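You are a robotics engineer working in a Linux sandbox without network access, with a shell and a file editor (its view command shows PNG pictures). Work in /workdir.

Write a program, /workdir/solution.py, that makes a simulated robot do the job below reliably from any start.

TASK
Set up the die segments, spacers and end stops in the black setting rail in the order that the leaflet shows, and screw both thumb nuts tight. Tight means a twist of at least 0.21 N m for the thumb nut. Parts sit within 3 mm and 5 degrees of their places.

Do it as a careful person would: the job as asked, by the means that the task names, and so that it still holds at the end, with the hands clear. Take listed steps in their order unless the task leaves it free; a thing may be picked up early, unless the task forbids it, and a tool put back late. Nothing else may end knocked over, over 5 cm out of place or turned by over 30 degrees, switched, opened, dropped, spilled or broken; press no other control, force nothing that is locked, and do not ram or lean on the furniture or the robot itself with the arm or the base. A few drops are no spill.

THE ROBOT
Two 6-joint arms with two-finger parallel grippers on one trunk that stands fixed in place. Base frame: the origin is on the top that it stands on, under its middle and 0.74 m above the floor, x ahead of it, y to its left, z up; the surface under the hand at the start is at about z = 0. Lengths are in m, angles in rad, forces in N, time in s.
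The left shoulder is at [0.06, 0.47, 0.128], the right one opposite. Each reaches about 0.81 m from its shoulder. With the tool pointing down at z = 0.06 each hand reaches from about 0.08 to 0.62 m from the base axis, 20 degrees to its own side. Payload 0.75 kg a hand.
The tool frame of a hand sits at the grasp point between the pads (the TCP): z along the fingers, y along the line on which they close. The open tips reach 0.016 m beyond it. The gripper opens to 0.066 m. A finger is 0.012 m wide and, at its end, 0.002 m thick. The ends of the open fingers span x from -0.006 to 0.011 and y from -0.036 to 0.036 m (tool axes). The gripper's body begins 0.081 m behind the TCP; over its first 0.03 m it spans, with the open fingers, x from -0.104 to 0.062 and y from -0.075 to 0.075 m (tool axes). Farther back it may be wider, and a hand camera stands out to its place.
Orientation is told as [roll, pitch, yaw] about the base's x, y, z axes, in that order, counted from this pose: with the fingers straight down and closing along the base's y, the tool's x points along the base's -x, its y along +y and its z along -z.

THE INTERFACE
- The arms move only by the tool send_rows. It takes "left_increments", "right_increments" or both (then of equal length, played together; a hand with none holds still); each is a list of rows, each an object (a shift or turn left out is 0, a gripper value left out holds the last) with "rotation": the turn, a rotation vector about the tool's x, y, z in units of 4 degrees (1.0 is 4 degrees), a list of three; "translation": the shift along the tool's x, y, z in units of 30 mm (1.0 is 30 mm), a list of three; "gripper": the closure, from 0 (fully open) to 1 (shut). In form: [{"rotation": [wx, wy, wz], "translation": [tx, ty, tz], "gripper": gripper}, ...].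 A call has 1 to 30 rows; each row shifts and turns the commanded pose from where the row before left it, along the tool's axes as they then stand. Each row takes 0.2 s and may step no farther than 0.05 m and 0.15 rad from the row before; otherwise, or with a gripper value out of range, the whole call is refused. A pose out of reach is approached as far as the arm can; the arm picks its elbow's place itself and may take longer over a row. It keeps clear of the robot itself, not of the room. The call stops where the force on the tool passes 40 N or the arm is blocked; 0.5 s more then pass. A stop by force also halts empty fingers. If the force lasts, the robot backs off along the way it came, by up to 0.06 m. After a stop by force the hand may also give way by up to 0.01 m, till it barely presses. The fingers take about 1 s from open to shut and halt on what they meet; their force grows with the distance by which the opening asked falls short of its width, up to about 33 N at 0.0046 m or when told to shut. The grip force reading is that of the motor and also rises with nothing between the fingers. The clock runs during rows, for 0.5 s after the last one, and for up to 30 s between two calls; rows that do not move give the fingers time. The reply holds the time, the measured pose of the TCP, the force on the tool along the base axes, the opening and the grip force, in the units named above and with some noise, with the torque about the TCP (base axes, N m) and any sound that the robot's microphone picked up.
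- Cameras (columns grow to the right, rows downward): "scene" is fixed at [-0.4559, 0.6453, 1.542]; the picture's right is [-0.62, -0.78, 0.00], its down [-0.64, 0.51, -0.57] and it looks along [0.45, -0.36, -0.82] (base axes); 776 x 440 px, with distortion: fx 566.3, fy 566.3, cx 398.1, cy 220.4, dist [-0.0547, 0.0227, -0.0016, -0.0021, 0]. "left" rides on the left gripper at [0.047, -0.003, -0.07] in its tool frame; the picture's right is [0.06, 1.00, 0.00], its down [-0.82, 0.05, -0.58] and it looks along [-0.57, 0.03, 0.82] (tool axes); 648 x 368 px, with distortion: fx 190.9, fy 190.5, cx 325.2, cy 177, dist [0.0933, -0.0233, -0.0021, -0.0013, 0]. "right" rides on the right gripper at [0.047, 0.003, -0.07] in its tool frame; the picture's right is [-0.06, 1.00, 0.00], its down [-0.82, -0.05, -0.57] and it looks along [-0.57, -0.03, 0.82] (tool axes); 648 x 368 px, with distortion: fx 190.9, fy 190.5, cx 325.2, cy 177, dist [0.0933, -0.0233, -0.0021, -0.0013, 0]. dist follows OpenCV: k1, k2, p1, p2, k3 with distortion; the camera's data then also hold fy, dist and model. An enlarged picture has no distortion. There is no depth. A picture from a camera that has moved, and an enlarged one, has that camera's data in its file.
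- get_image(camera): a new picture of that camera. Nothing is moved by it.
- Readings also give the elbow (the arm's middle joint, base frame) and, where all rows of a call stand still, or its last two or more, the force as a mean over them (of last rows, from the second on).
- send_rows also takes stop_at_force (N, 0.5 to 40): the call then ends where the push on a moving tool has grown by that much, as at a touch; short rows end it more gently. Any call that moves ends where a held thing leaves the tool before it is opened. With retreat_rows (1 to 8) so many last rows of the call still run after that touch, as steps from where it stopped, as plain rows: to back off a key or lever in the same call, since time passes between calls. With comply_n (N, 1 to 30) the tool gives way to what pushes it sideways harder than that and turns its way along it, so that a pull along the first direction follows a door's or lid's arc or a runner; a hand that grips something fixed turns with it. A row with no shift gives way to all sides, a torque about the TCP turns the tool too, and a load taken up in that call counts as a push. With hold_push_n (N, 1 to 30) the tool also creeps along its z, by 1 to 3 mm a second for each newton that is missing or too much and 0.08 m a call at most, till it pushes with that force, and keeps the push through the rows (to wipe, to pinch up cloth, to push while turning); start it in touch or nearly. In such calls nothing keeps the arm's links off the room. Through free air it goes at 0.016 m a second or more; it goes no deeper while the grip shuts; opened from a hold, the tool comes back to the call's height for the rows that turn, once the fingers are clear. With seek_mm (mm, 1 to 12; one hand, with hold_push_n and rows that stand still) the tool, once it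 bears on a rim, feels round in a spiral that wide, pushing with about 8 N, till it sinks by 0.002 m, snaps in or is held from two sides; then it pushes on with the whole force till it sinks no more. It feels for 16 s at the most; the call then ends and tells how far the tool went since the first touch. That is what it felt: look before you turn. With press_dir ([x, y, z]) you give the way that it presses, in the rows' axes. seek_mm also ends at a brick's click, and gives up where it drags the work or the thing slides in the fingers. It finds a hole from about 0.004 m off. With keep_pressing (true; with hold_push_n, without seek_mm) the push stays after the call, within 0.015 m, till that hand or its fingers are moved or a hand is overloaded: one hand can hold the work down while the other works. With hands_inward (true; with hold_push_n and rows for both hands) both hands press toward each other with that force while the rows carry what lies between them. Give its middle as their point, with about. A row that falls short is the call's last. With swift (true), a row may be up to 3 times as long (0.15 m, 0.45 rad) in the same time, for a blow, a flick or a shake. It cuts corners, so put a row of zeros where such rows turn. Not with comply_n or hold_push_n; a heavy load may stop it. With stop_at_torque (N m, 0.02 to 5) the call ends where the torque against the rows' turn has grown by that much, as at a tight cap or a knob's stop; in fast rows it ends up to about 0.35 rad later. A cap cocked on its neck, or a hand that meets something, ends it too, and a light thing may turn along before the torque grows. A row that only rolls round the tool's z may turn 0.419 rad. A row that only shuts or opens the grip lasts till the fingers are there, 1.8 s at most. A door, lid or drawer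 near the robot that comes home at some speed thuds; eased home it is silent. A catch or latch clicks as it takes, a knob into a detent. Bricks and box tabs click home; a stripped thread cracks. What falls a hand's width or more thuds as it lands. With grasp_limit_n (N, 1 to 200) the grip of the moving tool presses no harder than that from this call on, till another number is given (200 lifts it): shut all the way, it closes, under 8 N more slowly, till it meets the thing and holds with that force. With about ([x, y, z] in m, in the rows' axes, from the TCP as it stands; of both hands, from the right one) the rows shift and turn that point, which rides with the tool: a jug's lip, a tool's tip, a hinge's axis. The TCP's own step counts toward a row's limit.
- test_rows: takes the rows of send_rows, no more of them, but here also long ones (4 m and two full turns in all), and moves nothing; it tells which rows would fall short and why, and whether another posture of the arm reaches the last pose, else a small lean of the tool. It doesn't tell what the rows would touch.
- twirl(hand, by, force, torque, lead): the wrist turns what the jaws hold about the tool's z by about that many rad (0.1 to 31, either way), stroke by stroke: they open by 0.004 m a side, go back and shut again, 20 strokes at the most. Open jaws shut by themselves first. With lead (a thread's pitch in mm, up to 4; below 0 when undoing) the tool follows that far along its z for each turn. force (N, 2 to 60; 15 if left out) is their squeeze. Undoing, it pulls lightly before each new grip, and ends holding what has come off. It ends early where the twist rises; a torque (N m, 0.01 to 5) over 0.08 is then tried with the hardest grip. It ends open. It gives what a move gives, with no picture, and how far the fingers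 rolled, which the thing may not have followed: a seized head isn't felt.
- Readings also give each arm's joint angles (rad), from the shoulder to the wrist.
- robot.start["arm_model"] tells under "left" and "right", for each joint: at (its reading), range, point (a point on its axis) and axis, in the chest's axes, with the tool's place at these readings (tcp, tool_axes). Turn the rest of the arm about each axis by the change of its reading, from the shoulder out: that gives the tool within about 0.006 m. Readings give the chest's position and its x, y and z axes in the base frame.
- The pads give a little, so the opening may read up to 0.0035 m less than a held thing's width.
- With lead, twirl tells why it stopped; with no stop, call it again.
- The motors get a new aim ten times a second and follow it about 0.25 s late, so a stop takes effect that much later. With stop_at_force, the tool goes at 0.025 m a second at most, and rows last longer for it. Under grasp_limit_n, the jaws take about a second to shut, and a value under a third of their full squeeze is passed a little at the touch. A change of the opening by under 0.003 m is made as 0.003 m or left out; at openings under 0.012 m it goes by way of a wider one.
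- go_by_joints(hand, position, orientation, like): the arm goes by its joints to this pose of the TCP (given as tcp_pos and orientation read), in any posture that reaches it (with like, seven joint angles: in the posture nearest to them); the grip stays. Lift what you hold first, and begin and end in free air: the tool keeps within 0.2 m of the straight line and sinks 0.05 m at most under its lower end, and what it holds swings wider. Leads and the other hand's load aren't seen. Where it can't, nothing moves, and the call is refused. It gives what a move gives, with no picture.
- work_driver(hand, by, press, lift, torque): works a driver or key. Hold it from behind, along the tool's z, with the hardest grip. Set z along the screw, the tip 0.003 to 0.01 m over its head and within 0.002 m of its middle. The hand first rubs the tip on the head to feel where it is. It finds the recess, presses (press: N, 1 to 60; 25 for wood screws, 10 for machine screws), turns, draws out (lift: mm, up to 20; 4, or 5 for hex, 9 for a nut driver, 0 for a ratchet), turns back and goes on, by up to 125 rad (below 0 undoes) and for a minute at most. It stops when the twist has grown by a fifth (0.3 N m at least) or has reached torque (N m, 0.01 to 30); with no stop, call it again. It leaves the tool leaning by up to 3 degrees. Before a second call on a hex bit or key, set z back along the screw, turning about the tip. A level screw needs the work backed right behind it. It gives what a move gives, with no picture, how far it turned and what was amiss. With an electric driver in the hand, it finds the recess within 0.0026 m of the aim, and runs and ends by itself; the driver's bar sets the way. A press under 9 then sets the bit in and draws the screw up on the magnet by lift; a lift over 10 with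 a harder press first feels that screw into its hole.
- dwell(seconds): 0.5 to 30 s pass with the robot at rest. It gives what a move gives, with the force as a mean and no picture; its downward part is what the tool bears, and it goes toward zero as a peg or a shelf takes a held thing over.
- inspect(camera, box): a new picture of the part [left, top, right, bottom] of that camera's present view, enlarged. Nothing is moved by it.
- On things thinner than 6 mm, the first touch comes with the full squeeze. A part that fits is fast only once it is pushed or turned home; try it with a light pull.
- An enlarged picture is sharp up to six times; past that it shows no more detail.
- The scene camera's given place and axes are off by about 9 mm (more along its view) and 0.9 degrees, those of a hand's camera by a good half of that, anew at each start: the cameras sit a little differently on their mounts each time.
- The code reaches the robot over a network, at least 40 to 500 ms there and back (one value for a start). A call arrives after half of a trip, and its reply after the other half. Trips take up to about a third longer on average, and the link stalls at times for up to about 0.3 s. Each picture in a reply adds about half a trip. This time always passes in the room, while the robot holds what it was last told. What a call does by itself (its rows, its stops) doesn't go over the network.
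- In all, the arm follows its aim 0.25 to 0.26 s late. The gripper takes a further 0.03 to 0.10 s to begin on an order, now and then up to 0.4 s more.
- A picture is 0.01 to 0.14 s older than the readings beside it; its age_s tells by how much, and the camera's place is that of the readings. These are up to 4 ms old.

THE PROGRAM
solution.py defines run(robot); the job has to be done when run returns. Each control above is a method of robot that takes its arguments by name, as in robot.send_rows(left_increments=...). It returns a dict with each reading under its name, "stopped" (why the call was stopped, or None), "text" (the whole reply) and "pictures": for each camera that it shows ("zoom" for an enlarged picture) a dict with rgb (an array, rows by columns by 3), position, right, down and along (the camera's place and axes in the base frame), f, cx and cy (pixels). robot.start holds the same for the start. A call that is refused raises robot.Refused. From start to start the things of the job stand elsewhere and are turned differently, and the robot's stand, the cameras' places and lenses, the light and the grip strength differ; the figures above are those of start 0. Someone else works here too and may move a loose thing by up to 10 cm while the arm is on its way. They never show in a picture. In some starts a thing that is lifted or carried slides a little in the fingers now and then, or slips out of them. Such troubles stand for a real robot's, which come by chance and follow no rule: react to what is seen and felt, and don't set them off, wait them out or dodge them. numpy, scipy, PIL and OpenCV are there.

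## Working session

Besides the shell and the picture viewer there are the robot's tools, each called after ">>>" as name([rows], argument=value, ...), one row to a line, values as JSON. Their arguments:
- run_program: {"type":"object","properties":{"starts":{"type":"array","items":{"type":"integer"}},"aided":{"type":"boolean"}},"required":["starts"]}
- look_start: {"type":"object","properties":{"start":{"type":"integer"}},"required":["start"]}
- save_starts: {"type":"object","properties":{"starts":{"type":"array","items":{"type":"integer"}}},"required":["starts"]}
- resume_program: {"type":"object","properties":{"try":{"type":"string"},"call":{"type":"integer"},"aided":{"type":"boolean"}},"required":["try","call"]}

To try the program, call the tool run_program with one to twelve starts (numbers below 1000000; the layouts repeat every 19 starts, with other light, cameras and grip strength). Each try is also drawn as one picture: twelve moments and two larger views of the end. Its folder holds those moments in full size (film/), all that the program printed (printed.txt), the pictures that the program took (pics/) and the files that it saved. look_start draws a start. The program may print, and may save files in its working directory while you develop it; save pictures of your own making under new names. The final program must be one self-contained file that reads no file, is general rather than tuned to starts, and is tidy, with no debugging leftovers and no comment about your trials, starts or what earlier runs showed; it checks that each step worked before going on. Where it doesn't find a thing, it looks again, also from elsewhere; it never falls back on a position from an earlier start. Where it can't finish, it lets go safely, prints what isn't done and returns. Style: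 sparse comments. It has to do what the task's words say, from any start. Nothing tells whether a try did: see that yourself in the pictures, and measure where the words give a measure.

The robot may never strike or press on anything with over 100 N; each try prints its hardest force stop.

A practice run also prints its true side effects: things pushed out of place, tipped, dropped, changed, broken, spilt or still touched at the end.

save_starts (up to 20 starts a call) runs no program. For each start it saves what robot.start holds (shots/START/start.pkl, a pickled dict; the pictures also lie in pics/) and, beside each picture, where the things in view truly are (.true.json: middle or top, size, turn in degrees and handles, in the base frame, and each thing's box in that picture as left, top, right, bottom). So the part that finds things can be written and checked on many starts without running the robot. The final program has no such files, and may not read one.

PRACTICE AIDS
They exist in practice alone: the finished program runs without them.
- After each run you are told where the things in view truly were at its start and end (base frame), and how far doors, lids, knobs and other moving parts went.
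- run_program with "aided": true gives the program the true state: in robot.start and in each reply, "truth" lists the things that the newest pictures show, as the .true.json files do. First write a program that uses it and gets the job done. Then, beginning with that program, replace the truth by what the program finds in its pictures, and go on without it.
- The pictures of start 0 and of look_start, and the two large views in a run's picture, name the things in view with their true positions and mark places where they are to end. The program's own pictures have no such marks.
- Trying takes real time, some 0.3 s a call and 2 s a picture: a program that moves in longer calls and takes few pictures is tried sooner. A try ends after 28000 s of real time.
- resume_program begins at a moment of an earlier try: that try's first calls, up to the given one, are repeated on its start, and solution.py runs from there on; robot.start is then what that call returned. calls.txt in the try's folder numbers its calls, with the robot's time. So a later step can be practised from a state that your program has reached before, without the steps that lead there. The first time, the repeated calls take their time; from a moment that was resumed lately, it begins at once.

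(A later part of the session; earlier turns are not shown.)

View /workdir/w/g.png

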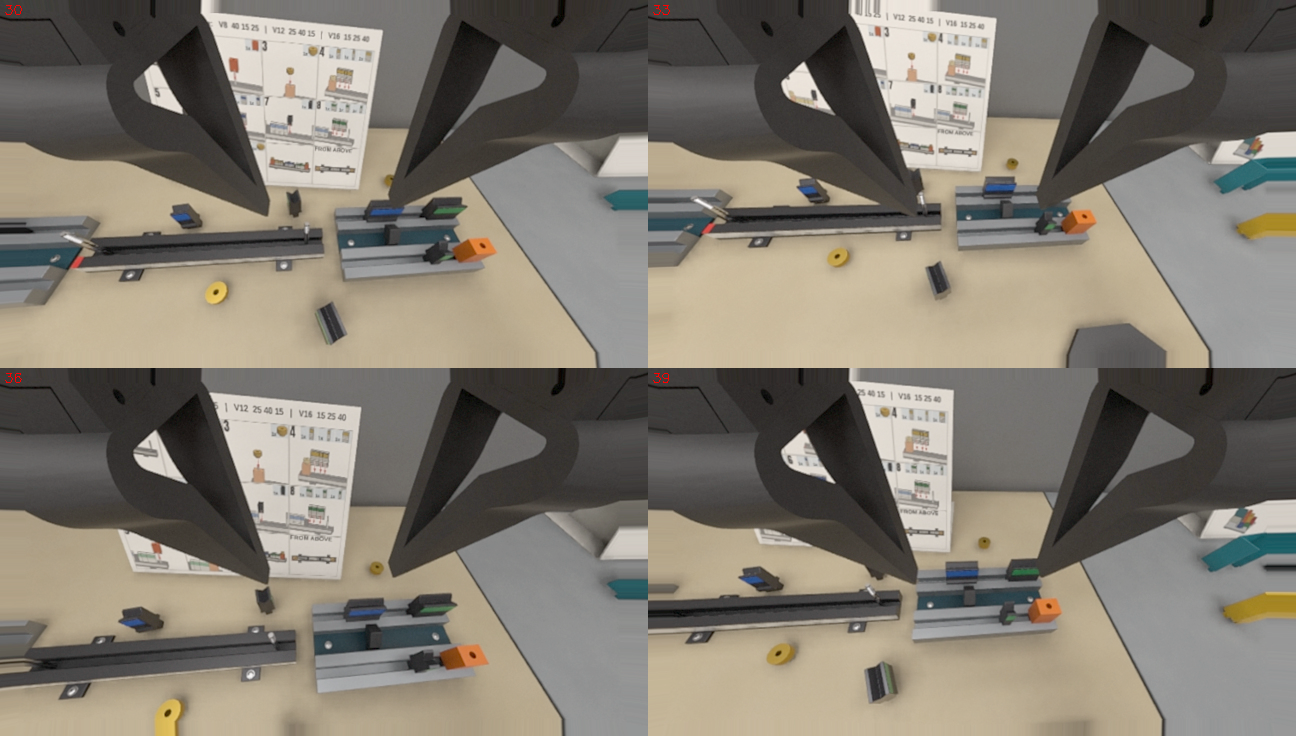

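```bash
cd /workdir; cat w/src/g_cal.py; cat w/lib.py; wc -l w/src/*
```

```text
# ---------------------------------------------------------------- calibration

# Hand poses of the left arm, in the robot's axes: x from the rail, y, z, and roll, pitch, yaw in degrees.
SURVEY = [(-60, 70, 190, -10, -25, -10), (-10, 110, 180, -15, 10, -100), (-150, 90, 180, 0, 15, -70),
          (-130, 230, 150, 10, -20, 15), (20, 230, 190, 0, -15, 40), (-110, 330, 200, -15, 10, 50),
          (-20, 300, 140, 10, 20, -110), (50, 380, 200, 15, 10, -150), (40, 520, 180, -10, -15, -95),
          (-80, 500, 220, 0, 0, -25)]
PARK = (-40, 590, 230, 0, 0, -10)


def station(arm, rail_x, x, y, z, roll, pitch, yaw):
    """Joint angles for a pose given for the left arm in the robot's axes, mirrored for the right."""
    s = arm.sign
    T = pose((max(rail_x + x, 170), s * y, z), turn(s * roll * DEG, pitch * DEG, s * yaw * DEG) @ DOWN)
    while (q := unchain(inv(arm.shoulder) @ T))[2] < 0.6:
        T = pose(10 * unit(arm.shoulder[:3, 3] - T[:3, 3]) * (1, 1, 0)) @ T
    return q


def finger_photo(arm):
    return arm.photo(at(arm.tool, (0, 0, 12)), 30)


def find_rail(arm):
    """Puts the arm's base roughly into the rail's frame; gives the views that it took of the fingers."""
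    finger_views = []
    for x, y in ((280, 190), (220, 240), (340, 240), (260, 320)):
        arm.swing(station(arm, 0, x, y, 285, 0, 0, 0))
        finger_views.append(finger_photo(arm))
        arm.find_fingers(finger_views)
        view = arm.photo()
        view.screens = view.screens[:1]
        fit = max((fit_fixture(view, T, 0.04) for T in fixture_guesses(view)), key=lambda fit: fit.support)
        if fit.support > 0.4 and fit.count > 300:
            heading = np.arctan2(fit.T[1, 0], fit.T[0, 0])
            level = turn(z=heading)
            rail = pose((view.eye - level @ at(inv(fit.T), view.eye)) * (1, 1, 0), level)
            arm.cal.rebase(inv(rail) @ arm.shoulder)
            arm.register(view)
            view.screens = view.screens[:1]
            arm.cal.add(view, fit_fixture(view, inv(rail) @ fit.T, 0.012))
            arm.cal.solve()
            return view, finger_views
    raise Failed("the setting rail was not found")


def calibrate(arm):
    """Looks over the arm's half of the table, refining its calibration; gives the views."""
    view, finger_views = find_rail(arm)
    views = [view]
    for number, place in enumerate(SURVEY):
        arm.swing(station(arm, (arm.shoulder @ inv(arm.cal.base))[0, 3], *place))
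        views.append(arm.photo())
        views[-1].screens = views[-1].screens[:2]
        fit = fit_fixture(views[-1], np.eye(4), 0.06 if len(arm.cal.sightings) < 4 else 0.024)
        if fit.support > 0.35 and fit.count > 150:
            arm.cal.add(views[-1], fit)
            arm.cal.solve()
        if number in (2, 5):
            finger_views.append(finger_photo(arm))
    if arm.find_fingers(finger_views) < 0.4 or (arm.cal.solve() < 8).sum() < 6:
        raise Failed(f"the {arm.side} arm could not be calibrated")
    arm.park = station(arm, (arm.shoulder @ inv(arm.cal.base))[0, 3], *PARK)
    arm.swing(arm.park)
    return views


import glob,pickle,sys,time
sys.path.insert(0,'/workdir/w')
from grid import grid
for _f in sorted(glob.glob('/workdir/w/src/*.py')):
    exec(compile(open(_f).read(),_f,'exec'))
np.set_printoptions(suppress=True,linewidth=170,precision=2)
cv2.setNumThreads(1)
def unpack(d,valid):
    v=View.__new__(View)
    v.rgb=cv2.imdecode(d['rgb'],1); v.f=d['f']; v.centre=d['centre']; v.size=d['size']; v.valid=valid if d['wide'] else None
    v.T=d['T']; v.q=d['q']; v.table=d['table']
    S={'upper arm':UPPER_LINK,'forearm':LOWER_LINK,'palm':PALM}
    v.screens=[Body(S[n] if n in S else make_fingers(d.get('opening',66)),T,m) for n,T,m in d['screens']]
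    return v
LEN={'short':15,'middle':25,'long':40,'longest':60}
def shape_of(name):
    w=name.split()
    if w[0] in LEN: return DIES[w[1],LEN[w[0]]]
    return {'spacer':SPACER,'end':STOP,'thumb':NUT}.get(w[0])
def load(s):
    f=sorted(glob.glob(f'/workdir/runs/*_start{s}/survey.pkl'))[-1]
    D=pickle.load(open(f,'rb'))
    D['wide']=[[unpack(d,D['valid']) for d in l] for l in D['wide']]
    D['zoom']=[unpack(d,D['valid']) for d in D['zoom']]
    D['things']=[(shape_of(t['name']),at(D['W'],np.array(t['centre'])*1000),t) for t in D['truth'] if shape_of(t['name'])]
    return D
def draw(v,bodies,col=(0,255,255),im=None,gamma=0.7,others=()):
    if im is None: im=(255*(v.rgb[...,::-1]/255.)**gamma).astype(np.uint8).copy()
    for b in bodies:
        p,uv,n=edge_points(v,b,[o for o in others if o is not b],3)
        for u in uv: im[int(round(u[1])),int(round(u[0]))]=col
    return im
exec(compile(open('/workdir/w/dev.py').read(),'/workdir/w/dev.py','exec'))
   93 w/src/a_geom.py
  234 w/src/b_shapes.py
  206 w/src/c_vision.py
  232 w/src/d_find.py
  371 w/src/e_arm.py
   67 w/src/g_cal.py
  225 w/src/h_plan.py
  175 w/src/i_bench.py
  450 w/src/j_job.py
 2053 total
```

```bash
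cd /workdir; cat w/src/c_vision.py
```

```text
# ---------------------------------------------------------------- pictures and edge fitting

class View:
    """An undistorted picture, its camera's pose T and the robot's own bodies in its way."""

    def __init__(self, picture):
        self.rgb, self.f = picture["rgb"], picture["f"]
        self.centre = np.array([picture["cx"], picture["cy"]]) - 0.5
        self.size = np.array(self.rgb.shape[1::-1])
        self.valid = None
        if "dist" in picture:
            old, new = (np.array([[self.f, 0, self.centre[0]], [0, fy, self.centre[1]], [0, 0, 1]])
                        for fy in (picture["fy"], self.f))
            source = cv2.initUndistortRectifyMap(old, np.array(picture["dist"]), None, new,
                                                 self.rgb.shape[1::-1], cv2.CV_32FC2)[0]
            self.rgb = cv2.remap(self.rgb, source, None, cv2.INTER_CUBIC, borderMode=cv2.BORDER_REPLICATE)
            self.valid = ((source > 2) & (source < self.size - 3)).all(2)
        axes = np.array([picture["right"], picture["down"], picture["along"]]).T
        self.read = pose(1000 * np.array(picture["position"]), Rotation.from_matrix(axes).as_matrix())
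        self.T, self.q, self.table, self.screens = self.read, None, None, []

    @property
    def eye(self):
        return self.T[:3, 3]

    def project(self, points):
        local = (points - self.eye) @ self.T[:3, :3]
        return local[..., :2] / np.maximum(local[..., 2:], 1) * self.f + self.centre

    def sees(self, points, bodies=()):
        uv = self.project(points)
        seen = ((uv > 3) & (uv < self.size - 4)).all(1) & (norm(uv - self.centre) < 1.6 * self.f)
        if self.valid is not None:
            seen[seen] = self.valid[tuple(uv[seen, ::-1].astype(int).T)]
        for body in (*self.screens, *bodies):
            seen[seen] = ~body.hides(self.eye, points[seen])
        return seen

    def tones(self, blur=0.7):
        return cv2.GaussianBlur(cv2.LUT(self.rgb, TONE_CURVE), (0, 0), blur)

    def table_colour(self, expected):
        """The bare table's colour; the expected one where too little of the table shows."""
        pixels = self.rgb[::4, ::4].reshape(-1, 3)
        bare = paints(pixels, expected)["table"]
        return np.median(pixels[bare], 0) if bare.mean() > 0.08 else expected

    def warm_colour(self, points):
        """The typical colour of the warmest third of the points."""
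        pixels = look_up(self.rgb, self.project(points[self.sees(points)])).astype(np.float32)
        warmth = pixels[:, :2].sum(1) / (pixels[:, 2] + 20)
        return np.median(pixels[warmth >= np.percentile(warmth, 67)], 0)


TONE_CURVE = 16 * np.sqrt(np.arange(256, dtype=np.float32) + 4)


def pick(image, uv):
    return cv2.remap(image, uv.astype(np.float32), None, cv2.INTER_LINEAR, borderMode=cv2.BORDER_REPLICATE)


def look_up(image, uv):
    return image[tuple(np.rint(uv[:, ::-1]).astype(int).T)]


def edge_points(view, body, others, spacing):
    """Visible points on the body's edges, their pixels and the edges' normals in the picture."""
    lines = at(body.T, body.shape.lines_from(at(inv(body.T), view.eye)))
    lengths = norm(lines[:, 1] - lines[:, 0]) * view.f / norm(lines.mean(1) - view.eye)
    points, ways = points_along(lines, np.minimum(lengths / spacing + 0.8, 250).astype(int))
    seen = view.sees(points, [body, *others])
    points, uv = points[seen], view.project(points[seen])
    tangents = unit(view.project(points + 0.1 * ways[seen]) - uv)
    return points, uv, tangents[:, ::-1] * (-1, 1)


def edges_across(tones, uv, normals, reach):
    """Offsets and strengths of the four strongest edges on each normal."""
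    steps = np.arange(-reach - 1, reach + 2)
    line = uv[:, None] + steps[:, None] * normals[:, None]
    profile = sum(pick(tones, line + side * normals[:, None, ::-1] * (1, -1)) for side in (-1.5, 0, 1.5)) / 3
    slope = np.sqrt((np.diff(profile, axis=1) ** 2).mean(2))
    before, here, after = slope[:, :-2], slope[:, 1:-1], slope[:, 2:]
    strength = np.where((here >= before) & (here > after) & (here > 2.5), here, 0)
    offset = steps[1:-2] + 0.5 + 0.5 * (before - after) / np.minimum(before + after - 2 * here, -1e-6)
    best = np.argsort(-strength, 1)[:, :4]
    strength, offset = np.take_along_axis(strength, best, 1), np.take_along_axis(offset, best, 1)
    return np.where(strength > 0.15 * strength[:, :1], offset, 1e3), strength


class Fit(Body):
    """A shape's pose refined on the edges in some views.

    slack holds the pose's expected error (three shifts and three turns about the pivot, along
    the given axes), reaches the shrinking search widths in mm."""

    def __init__(self, shape, T, views, others, slack, reaches, pivot=None, axes=np.eye(3)):
        super().__init__(shape, T)
        pivot = self.middle if pivot is None else pivot
        anchor = at(inv(T), pivot)
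        frame = np.kron(np.eye(2), axes)
        prior = frame @ np.diag(np.array(slack, float) ** -2) @ frame.T
        tones = [view.tones() for view in views]
        self.count, self.support, self.information = 0, 0.0, np.zeros((6, 6))
        for reach in reaches:
            found = [self._search(view, tone, others, reach) for view, tone in zip(views, tones)]
            found = [entry for entry in found if entry]
            for softness in np.geomspace(0.6, 0.25, 4) if found else ():
                centre = at(self.T, anchor)
                rows, misses, weights, hits = map(np.concatenate, zip(*(
                    self._linearise(centre, softness, *entry) for entry in found)))
                self.information = rows.T @ (rows * weights[:, None])
                pull = rows.T @ (weights * misses) + prior @ np.r_[centre - pivot, rotvec(self.T @ inv(T))]
                self.T = nudge(self.T, -np.linalg.solve(self.information + prior, pull), centre)
                self.count, self.support = len(hits), hits.mean()

    def _search(self, view, tones, others, reach):
        points, uv, normals = edge_points(view, self, others, 5 if view.valid is not None else 8)
        if len(points) < 4:
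            return None
        width = int(np.clip(np.ceil(reach * view.f / np.median(norm(points - view.eye))), 2, 40))
        return view, at(inv(self.T), points), uv, normals, width, *edges_across(tones, uv, normals, width)

    def _linearise(self, centre, softness, view, local, uv, normals, width, offsets, strengths):
        points = at(self.T, local)
        misses = ((view.project(points) - uv) * normals).sum(1)[:, None] - offsets
        nearest = np.arange(len(uv)), np.abs(misses).argmin(1)
        misses, strengths = misses[nearest], strengths[nearest]
        seen = (points - view.eye) @ view.T[:3, :3]
        slopes = np.c_[normals, -(normals * seen[:, :2]).sum(1) / seen[:, 2]] * view.f / seen[:, 2:]
        slopes = slopes @ view.T[:3, :3].T
        scale = max(softness * width, 0.5)
        weights = np.minimum(strengths / 12, 1) / (1 + (misses / scale) ** 2) ** 2 / (2 * scale) ** 2
        hits = (np.abs(misses) < np.maximum(0.7, 0.3 * view.f / seen[:, 2])) * np.clip(strengths / 6, 0, 1)
        return np.c_[slopes, np.cross(points - centre, slopes)], misses, weights, hits


def best_poses(body, moves, views, blur, count=1):
    """The body's poses after those of the rigid moves that lay its edges best on the views'."""
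    score = np.zeros(len(moves))
    for view in views:
        points, _, normals = edge_points(view, body, (), 12)
        if len(points) < 4:
            continue
        tones = view.tones(blur)
        gx, gy = cv2.Sobel(tones, -1, 1, 0) / 8, cv2.Sobel(tones, -1, 0, 1) / 8
        field = np.dstack([(gx * gx - gy * gy).mean(2), (2 * gx * gy).mean(2)])
        field /= (gx * gx + gy * gy).mean(2)[..., None] + 30 / blur ** 2
        wanted = np.c_[normals[:, 0] ** 2 - normals[:, 1] ** 2, 2 * normals.prod(1)]
        for i in range(0, len(moves), 500):
            some = moves[i:i + 500]
            moved = points @ some[:, :3, :3].transpose(0, 2, 1) + some[:, None, :3, 3]
            score[i:i + 500] += (pick(field, view.project(moved)) * wanted).sum((1, 2))
    return [moves[i] @ body.T for i in np.argsort(-score)[:count]]


def paints(rgb, table):
    """Masks of the pixels' paints, judged against the table's colour."""
    r, g, b = np.moveaxis((rgb.astype(np.float32) + 2) / table * np.float32([1, 0.86, 0.66]), -1, 0)
    top = np.maximum(np.maximum(r, g), b)
    masks = {
        "table": (r > 0.5) & (abs(g / r - 0.86) < 0.07) & (abs(b / r - 0.65) < 0.11),
        "yellow": (r > 0.25) & (g > 0.58 * r) & (g < 1.02 * r) & (b < 0.58 * g),
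        "orange": (r > 0.3) & (g <= 0.58 * r) & (b < 0.5 * r),
        "green": (g > 0.12) & (g > 1.1 * r) & (g > 1.25 * b),
        "blue": (b > 0.15) & (b > 1.35 * r) & (b > 1.3 * g),
        "teal": (g > 0.08) & (g > 1.3 * r) & (b > 0.8 * g) & (b <= 1.3 * g),
    }
    masks["dark"] = (top < 0.45) & ~np.any(list(masks.values()), 0)
    return masks


def fixture_guesses(view):
    """Likely poses of the rail, from matching its and the racks' footprint in a plan view."""
    cell = 5.0
    xs, ys = np.arange(-100, 800, cell), np.arange(-800, 800, cell)
    plan = lattice(xs, ys, [20.0])
    pixels = lattice(np.arange(view.size[1]), np.arange(view.size[0]))[:, ::-1]
    rays = at(view.T, 300 * np.c_[(pixels - view.centre) / view.f, np.ones(len(pixels))])
    clutter = np.where(paints(view.rgb, view.table)["table"], -1, 1) * view.sees(rays).reshape(view.size[::-1])
    templates = []
    for yaw in np.arange(-120, -59, 3) * DEG:
        x, y, _ = np.abs(lattice(np.arange(-64, 65), np.arange(-100, 101), [0]) * cell @ turn(z=yaw)).T
        gap = np.minimum(np.maximum(x - 190, y - 26), np.maximum(abs(x - 345) - 125, y - 68))
        weight = ((gap < 0) * 2.0 - (gap < 30)) * np.where(x < 230, 2, 1)
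        templates.append((yaw, weight.reshape(129, 201).astype(np.float32)))
    guesses = []
    for tilt in lattice(*[np.arange(-6, 7, 3) * DEG] * 2, [0]):
        error = nudge(np.eye(4), np.r_[0, 0, 0, tilt], view.eye)
        top = pick(clutter.astype(np.float32), view.project(at(error, plan)).reshape(len(xs), len(ys), 2))
        matches = []
        for yaw, template in templates:
            _, score, _, (j, i) = cv2.minMaxLoc(cv2.matchTemplate(top, template, cv2.TM_CCORR))
            matches.append((score, error @ pose((xs[i + 64], ys[j + 100], 0), turn(z=yaw))))
        guesses.append(max(matches, key=lambda match: match[0]))
    return [T for _, T in sorted(guesses, key=lambda guess: -guess[0])[:6]]


def fit_fixture(view, T, wobble):
    """Fits rail and racks in a view whose direction may be off by the wobble."""
    turns = lattice(*[spread(-wobble, wobble, 0.012)] * 3)
    moves = np.array([nudge(np.eye(4), np.r_[0, 0, 0, w], view.eye) for w in turns])
    T = best_poses(Body(FIXTURE, T), moves, [view], 1.5)[0]
    return Fit(FIXTURE, T, [view], (), [15] * 3 + [0.1] * 3, (10, 7, 4, 2, 1), view.eye)
```

```bash
cd /workdir; cat w/src/e_arm.py
```

```text
# ---------------------------------------------------------------- the arms

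UPPER_ARM, FOREARM, HAND = np.array([59.55, 0, 300]), 300.0, 199.7
DOWN = np.diag([-1.0, 1, -1])
JOINT_LOW = np.array([-2.0, -1.5, 0.52, -1.5, 0.3, -2.85])
JOINT_HIGH = np.array([2.0, 1.18, 2.9, 1.5, 2.12, 2.85])
FULL_OPENING = 66.0
UPPER_LINK = Shape("upper arm").box((-30, 30), (-45, 45), (0, 300)).box((-30, 90), (-45, 45), (260, 335))
LOWER_LINK = Shape("forearm").box((-30, 30), (-40, 40), (0, 320))
PALM = Shape("palm").box((-40, 40), (-78, 78), (-125, -60)).box((-108, 35), (-35, 35), (-220, -100))
HAND_BOUNDS = Shape("hand").box((-110, 68), (-78, 78), (-220, -78)).box((0, 68), (-28, 28), (-80, -56))


def chain(q):
    """Frames of the upper arm, forearm and flange, from the shoulder."""
    upper = pose(R=rot(q[0] * EZ) @ rot(q[1] * EY))
    lower = upper @ pose(UPPER_ARM, rot(q[2] * EY))
    wrist = lower @ pose(FOREARM * EZ, rot(q[3] * EZ) @ rot(q[4] * EY) @ rot(q[5] * EZ))
    return upper, lower, wrist @ pose(HAND * EZ)


def unchain(T):
    """Joint angles for flange poses; out of reach, the elbow comes out straight."""
    wrist = T[..., :3, 3] - HAND * T[..., :3, 2]
    upper, span = norm(UPPER_ARM), norm(wrist)
    heading, lean = np.arctan2(wrist[..., 1], wrist[..., 0]), np.arccos(wrist[..., 2] / span)
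    back, ahead = np.arccos(np.clip([(upper ** 2 + span ** 2 - FOREARM ** 2) / (2 * upper * span),
                                     (FOREARM ** 2 + span ** 2 - upper ** 2) / (2 * FOREARM * span)], -1, 1))
    shoulder = lean - back - np.arctan2(UPPER_ARM[0], UPPER_ARM[2])
    M = Rotation.from_euler("ZY", np.stack([heading, lean + ahead], -1)).inv().as_matrix() @ T[..., :3, :3]
    return np.stack([heading, shoulder, lean + ahead - shoulder, np.arctan2(M[..., 1, 2], M[..., 0, 2]),
                     np.arccos(np.clip(M[..., 2, 2], -1, 1)), np.arctan2(M[..., 2, 1], -M[..., 2, 0])], -1)


def bent(q, least):
    """The joint angles with the wrist drawn in until the elbow is bent that far: stretched out, it would lock."""
    return q + max(least - q[2], 0) * np.array([0, -0.5, 1, 0, -0.5, 0])


def arc(start, goal, pace=40.0, detour=(0, 0, 0)):
    """Joint angles on a way round the arm's base that does not wind up the wrist."""
    ends = []
    for q in (start, goal):
        T = pose(R=rot(-q[0] * EZ)) @ chain(q)[2]
        ends.append(np.r_[T[:3, 3], T[:3, 2], q[0], q[5]])

    def between(share):
        state = ends[0] + share * (ends[1] - ends[0])
        z = unit(state[3:6])
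        x = unit(np.cross(EY, z))
        place = state[:3] + np.multiply(detour, 1 - (2 * share - 1) ** 4)
        q = unchain(pose(R=rot(state[6] * EZ)) @ pose(place, np.c_[x, np.cross(z, x), z]))
        q = bent(q, min(start[2], goal[2], 0.8))
        return np.r_[q[:4], min(q[4], JOINT_HIGH[4]), state[7]]

    knots = [chain(between(share))[2] for share in np.linspace(0, 1, 21)]
    steps = np.array([apart(b, a) for a, b in zip(knots, knots[1:])])
    rows = np.r_[0, np.maximum(norm(steps[:, :3]) / pace, norm(steps[:, 3:]) / 0.125).cumsum() + 1e-6]
    speeds = np.r_[0.4, np.ones(int(rows[-1])), 0.5, 0.15]
    shares = np.interp(speeds.cumsum() / speeds.sum(), rows / rows[-1], np.linspace(0, 1, 21))
    return [between(share) for share in shares]


def row(start, step):
    shift, spin = step.reshape(2, 3) @ start[:3, :3]
    return {"translation": (shift / 30).tolist(), "rotation": (spin / (4 * DEG)).tolist()}


class Calibration:
    """Where an arm truly is: base pose, joint offsets, wrist sag, camera mount and fingers."""

    SLACK = np.r_[[40] * 3, 0.007, 0.007, 0.1, 0.01, 0.007, 0.007, 0.05, 0.05, 0.02,
                  [6] * 3, [0.01] * 3, 0.002, 0.002, [0.5] * 3]

    def __init__(self, base, mount):
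        self.base0, self.mount0 = base, mount
        self.camera_in_tool = mount
        self.sightings = []
        self._adopt(np.zeros(len(self.SLACK)))

    def _adopt(self, x):
        self.x = x
        self.base = nudge(self.base0, x[:6], self.base0[:3, 3])
        self.mount = nudge(self.mount0, x[12:18], self.mount0[:3, 3])

    def rebase(self, base):
        self.base0 = base
        self._adopt(self.x)

    def _bend(self, q):
        slope = q[1] + q[2]
        roll = np.sin(slope) * np.sin(q[3]) * np.sin(q[4])
        pitch = np.sin(slope) * np.cos(q[3]) * np.cos(q[4]) + np.cos(slope) * np.sin(q[4])
        return self.x[6:12] + (0, 0, 0, self.x[18] * roll, self.x[19] * pitch, 0)

    def _stretch(self, upper, lower):
        return pose(self.x[20] * upper[:3, 2] + self.x[21] * lower[:3, 2] + self.x[22] * upper[:3, 1])

    def flange(self, q):
        upper, lower, flange = chain(q + self._bend(q))
        return self.base @ self._stretch(upper, lower) @ flange

    def camera(self, q):
        return self.flange(q) @ self.mount

    def tool(self, q):
        return self.camera(q) @ inv(self.camera_in_tool)

    def joints(self, tool):
        flange = inv(self.base) @ tool @ self.camera_in_tool @ inv(self.mount)
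        q = unchain(inv(self._stretch(*chain(unchain(flange))[:2])) @ flange)
        return q - self._bend(q - self.x[6:12])

    def add(self, view, fit):
        floor = np.diag([0.25 ** 2] * 3 + [0.001 ** 2] * 3)
        covariance = np.linalg.inv(fit.information + 1e-6 * np.eye(6)) + floor
        self.sightings.append((view.q, inv(fit.T) @ view.T, np.linalg.cholesky(np.linalg.inv(covariance)).T))

    def solve(self):
        qs, seen, weights = map(np.array, zip(*self.sightings))

        def misses(scaled):
            self._adopt(scaled * self.SLACK)
            cameras = np.array([self.camera(q) for q in qs])
            turns = rotvec(cameras[:, :3, :3] @ seen[:, :3, :3].transpose(0, 2, 1))
            errors = (weights @ np.c_[cameras[:, :3, 3] - seen[:, :3, 3], turns][..., None])[..., 0]
            return np.r_[(errors / (1 + (errors ** 2).sum(1, keepdims=True) / 25) ** 0.25).ravel(), scaled]

        best = least_squares(misses, self.x / self.SLACK, method="lm", ftol=1e-4).x
        return norm(misses(best)[:-len(best)].reshape(-1, 6))


class Friction:
    """Learns by how much each joint's command has to lead it, either way."""

    def __init__(self):
        self.trim = np.zeros((6, 2))
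        self.doubt = np.tile(np.diag([0.004 ** 2, 0.003 ** 2]), (6, 1, 1))

    def lead(self, q, way):
        load = max(5.1 * np.sin(q[1] + 0.2) + 3.5 * np.sin(q[1] + q[2]), 0)
        middle = np.array([0, 0.002 - 0.0018 * load, 0, 0, 0, 0]) + self.trim[:, 0]
        half = np.array([0.0025, 0.006 + 0.0018 * load, 0.01, 0.004, 0.004, 0.003]) + self.trim[:, 1]
        return middle + way * np.maximum(half, 0.001)

    def forget(self, middle, half=0.0):
        self.doubt = self.doubt + np.diag([middle ** 2, half ** 2])

    def learn(self, way, shortfall):
        for j in np.flatnonzero(np.abs(way) > 0.9):
            terms = np.array([1, way[j]])
            gain = self.doubt[j] @ terms / (terms @ self.doubt[j] @ terms + 0.0025 ** 2)
            self.trim[j] = np.clip(self.trim[j] + gain * shortfall[j], (-0.035, -0.012), (0.035, 0.015))
            self.doubt[j] -= np.outer(gain, terms @ self.doubt[j])


class Arm:
    def __init__(self, robot, side):
        self.robot, self.side = robot, side
        self.sign = 1 if side == "left" else -1
        start = robot.start
        self.shoulder = pose(1000 * np.add(start["chest position"], start["arm_model"][side]["point"][1]))
        self.other = self.park = self.held = None
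        self.friction = Friction()
        self.note(start)
        self.command, self.adrift = self.read, False
        view = View(start["pictures"][side])
        self.lens = start["pictures"][side]
        self.table = view.warm_colour(lattice(spread(100, 450, 10), spread(-500, 500, 10), [0]))
        self.cal = Calibration(self.shoulder, inv(self.read) @ view.read)

    def note(self, reply):
        side = self.side
        if side + "_tcp_pos" in reply:
            self.read = pose(1000 * np.array(reply[side + "_tcp_pos"]), turn(*reply[side + "_orientation"]) @ DOWN)
            self.q = unchain(inv(self.shoulder) @ self.read)
            self.posture, self.opening = reply[side + "_joint angles"], 1000 * reply[side + "_gripper_width"]
            self.force = np.array(reply[side + "_wrist_force"])  #D
            self.twist = -self.read[:3, 2] @ reply[side + "_moment"]

    def call(self, control, **arguments):
        try:
            reply = getattr(self.robot, control)(**arguments)
        except self.robot.Refused as refusal:
            self.command, self.adrift = self.read, True
            raise Failed(f"{control} was refused: {refusal}") from None
        self.note(reply)
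        self.other.note(reply)
        log_call(self, control, arguments, reply)  #D
        return reply

    @property
    def tool(self):
        return self.cal.tool(self.q)

    @property
    def base(self):
        return self.cal.base[:3, 3]

    def at_base(self, shape):
        return Body(shape, pose(self.base * (1, 1, 0)))

    def strain(self, tools):
        """How awkward the tool poses are for the arm; infinite where it would be at a limit."""
        cal = self.cal
        q = unchain(inv(cal.base) @ tools @ cal.camera_in_tool @ inv(cal.mount)) - cal.x[6:12]
        cost = 2.5 * np.maximum(1 - q[..., 2], 0) + 2 * np.maximum(0.6 - q[..., 4], 0) + 0.4 * np.abs(q[..., 3])
        return np.where(((q > JOINT_LOW) & (q < JOINT_HIGH)).all(-1), cost + 0.02 * q[..., 5] ** 2, np.inf)

    def eased(self, tool):
        """The tool pose, leaning outward as far as the arm needs to reach it."""
        axis = unit(np.cross(tool[:3, 3] - self.base, EZ))
        while (q := self.cal.joints(tool))[2] < 0.65 or q[4] > 2.1 and tool[2, 2] < -0.5:
            tool = nudge(tool, np.r_[np.cross(axis, EZ), 0.02 * axis * (tool[2, 2] < -0.5)], tool[:3, 3])
        return tool

    def bodies(self):
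        upper, lower, _ = chain(self.q)
        return [Body(UPPER_LINK, self.cal.base @ upper), Body(LOWER_LINK, self.cal.base @ lower),
                Body(PALM, self.tool), Body(make_fingers(round(self.opening)), self.tool, 3)]

    def send(self, rows, **options):
        """Plays rows; tells whether the torque stopped them. After a stop they count from the measured pose."""
        for i in range(0, len(rows), 30):
            reply = self.call("send_rows", **{self.side + "_increments": rows[i:i + 30]}, **options)
            stopped = reply["stopped"] or ("out of reach" if "out of reach" in reply["text"] else None)
            if stopped:
                self.command, self.adrift = self.read, True
                self.friction.trim[:, 0] = 0
                self.friction.forget(0.006)
                if "stop_at_torque" in options and "torque" in stopped:
                    return True
                raise Failed(f"the {self.side} arm: {stopped}")
        return False

    def anchor(self):
        """States the commanded pose outright, since a stop leaves it known only roughly."""
        command = self.command
        with suppress(Failed):
            reply = self.call("go_by_joints", hand=self.side, position=(command[:3, 3] / 1000).tolist(), like=self.posture,
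                              orientation=Rotation.from_matrix(command[:3, :3] @ DOWN).as_euler("xyz").tolist())
            self.adrift = bool(reply["stopped"])
            command = self.read if self.adrift else command
        self.command = command
        log('  ANCHOR', self.side, self.adrift, apart(self.command, self.read) / [1, 1, 1, DEG, DEG, DEG])  #D

    def play(self, commands, rest=0, opening=None, **options):
        """Sends the arm through these joint angles; slowly after a stop and where it is nearly stretched."""
        rows = []
        for q in commands:
            goal = self.shoulder @ chain(bent(q, 0.47))[2]
            step, elbow = apart(goal, self.command), unchain(inv(self.shoulder) @ self.command)[2]
            flex = abs(q[2] - elbow) / max(min(q[2], elbow) - 0.2, 0.2)
            count = int(max(norm(step[:3]) / (12 if self.adrift else 48), norm(step[3:]) / 0.145, flex / 0.22)) + 1
            for _ in range(count):
                rows.append(row(self.command, step / count))
                self.command = nudge(self.command, step / count, self.command[:3, 3])
            self.command = goal
        if opening is not None:
            rows = rows or [{}]
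            rows[0]["gripper"] = float(np.clip(1 - opening / FULL_OPENING, 0, 1))
        self.send(rows + [{"translation": [0, 0, 0]}] * rest, **options)

    def allows(self, tools, opening):
        """Whether the robot would let the hand through these poses, and a little nearer to its base."""
        inward = (self.base - np.array(tools)[:, :3, 3]) * (1, 1, 0)
        if norm(inward).min() > 190:
            return True
        if abs(self.opening - opening) > 3:
            self.open(opening)
        goals = [self.cal.joints(pose(5 * unit(way)) @ tool) for way, tool in zip(inward, tools)]
        path = [self.command] + [self.shoulder @ chain(q)[2] for q in arc(self.q, goals[0])[::4] + goals]
        rows = [row(start, apart(end, start)) for start, end in zip(path, path[1:])]
        return "would fall short" not in self.call("test_rows", **{self.side + "_increments": rows})["text"]

    def open(self, opening=FULL_OPENING):
        self.play([], opening=opening)

    def shut(self, force=200):
        self.play([], 1, opening=0, grasp_limit_n=force)

    def roll(self, angle, pace=0.4, **options):
        count = int(abs(angle) / pace) + 1
        self.command = self.command @ pose(R=turn(z=angle))
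        return self.send([{"rotation": [0, 0, float(angle / count / (4 * DEG))]}] * count, **options)

    def follow(self, path, rest=0, free=True, **options):
        """Moves along joint goals, leading each joint by its friction."""
        commands, last = [], self.q
        for q in path:
            way = np.clip((q - last) / 0.0015, -1, 1)
            commands.append(q + self.friction.lead(q, way))
            last = q
        travelled = min(np.abs(last - self.q).max(), 1)
        self.friction.forget(0.0007 + 0.003 * travelled, 0.0005 + 0.002 * travelled)
        self.play(commands, rest, **options)
        if free:
            self.friction.learn(way, last - self.q)

    def swing(self, goal, detour=(0, 0, 0)):
        if self.held:
            self.follow(arc(self.q, goal, 28, detour), 1)
        else:
            if self.adrift:
                self.anchor()
            self.follow(arc(self.q, goal, 40, detour), 1, opening=FULL_OPENING)

    def glide(self, *tools, pace=12.0, free=True, **options):
        """Moves the tool in straight lines."""
        path = []
        for start, end in zip((self.tool, *tools), tools):
            step = apart(end, start)
            count = int(max(norm(step[:3]) / pace, norm(step[3:]) / 0.08)) + 1
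            path += [self.cal.joints(nudge(start, step * (i + 1) / count, start[:3, 3])) for i in range(count)]
        self.follow(path, int(len(path) > 1), free, **options)

    def wipe(self, way):
        """Sinks until the fingertips press lightly, and slides them along the way."""
        self.glide(*[self.tool] * 5, pose(way) @ self.tool, pace=3, free=False,
                   hold_push_n=4, press_dir=(-self.command[2, :3]).tolist())
        self.command, self.adrift = self.read, True

    def settle(self, tool, point, across, height, tries=8, free=True):
        """Corrects until a point that rides with the tool is where the pose puts it; gives the miss."""
        for attempt in range(tries + 1):
            now = self.tool
            miss = at(tool, point) - at(now, point)
            log('    settle', miss, rotvec(tool @ inv(now)) / DEG, (self.cal.joints(tool) - self.q) * 1000, self.force)  #D
            near = max(norm(miss[:2]) / across, abs(miss[2]) / height) < 1 + 0.1 * attempt
            if attempt == tries or near and norm(rotvec(tool @ inv(now))) < 1.2 * DEG:
                return miss
            self.glide(tool, free=free)

    def photo(self, target=None, radius=50.0):
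        """A picture of the hand's camera, enlarged round the target if there is one."""
        if target is None:
            view = View(self.call("get_image", camera=self.side)["pictures"][self.side])
            self.table = view.table_colour(self.table)
        else:
            lens = self.lens
            local = at(inv(self.cal.camera(self.q)), target + radius * sphere(30))
            flat = np.clip(local[:, :2] / np.maximum(local[:, 2:], 10), (-1.5, -1), (1.5, 1))
            flat *= 1 + np.polyval([lens["dist"][1], lens["dist"][0], 0], (flat ** 2).sum(1))[:, None]
            uv, size = flat * lens["f"] + (lens["cx"], lens["cy"]), np.array(lens["rgb"].shape[1::-1])
            low = np.clip(uv.min(0), 0, size - 40)
            box = [int(v) for v in (*low, *np.clip(uv.max(0), low + 40, size))]
            view = View(self.call("inspect", camera=self.side, box=box)["pictures"]["zoom"])
        view.q = unchain(inv(self.shoulder) @ view.read @ inv(self.cal.mount0))
        view.table = self.table
        self.register(view)
        log_view(self, view)  #D
        return view

    def register(self, view):
        view.T = self.cal.camera(view.q)
        view.screens = [Body(make_fingers(round(self.opening)), self.cal.tool(view.q), 1.0),
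                        Body(UPPER_LINK, self.cal.base @ chain(view.q)[0]), *self.other.bodies()]

    def find_fingers(self, views):
        """Measures where the camera sits relative to the open fingers."""
        fingers = make_fingers(FULL_OPENING)
        for view in views:
            view.T, view.screens = self.cal.mount0, []
        shifts = np.array([pose(p) for p in lattice(*[spread(-16, 16, 1.6)] * 2, spread(-15, 15, 3))])
        guesses = best_poses(Body(fingers, pose(4 * EX)), shifts, views, 3.0, 3)
        fit = max((Fit(fingers, T, views, (), [10] * 3 + [0.01] * 3, (3, 1.5, 0.7, 0.4)) for T in guesses),
                  key=lambda fit: fit.support)
        self.cal.camera_in_tool = inv(fit.T) @ self.cal.mount0
        return fit.support
```

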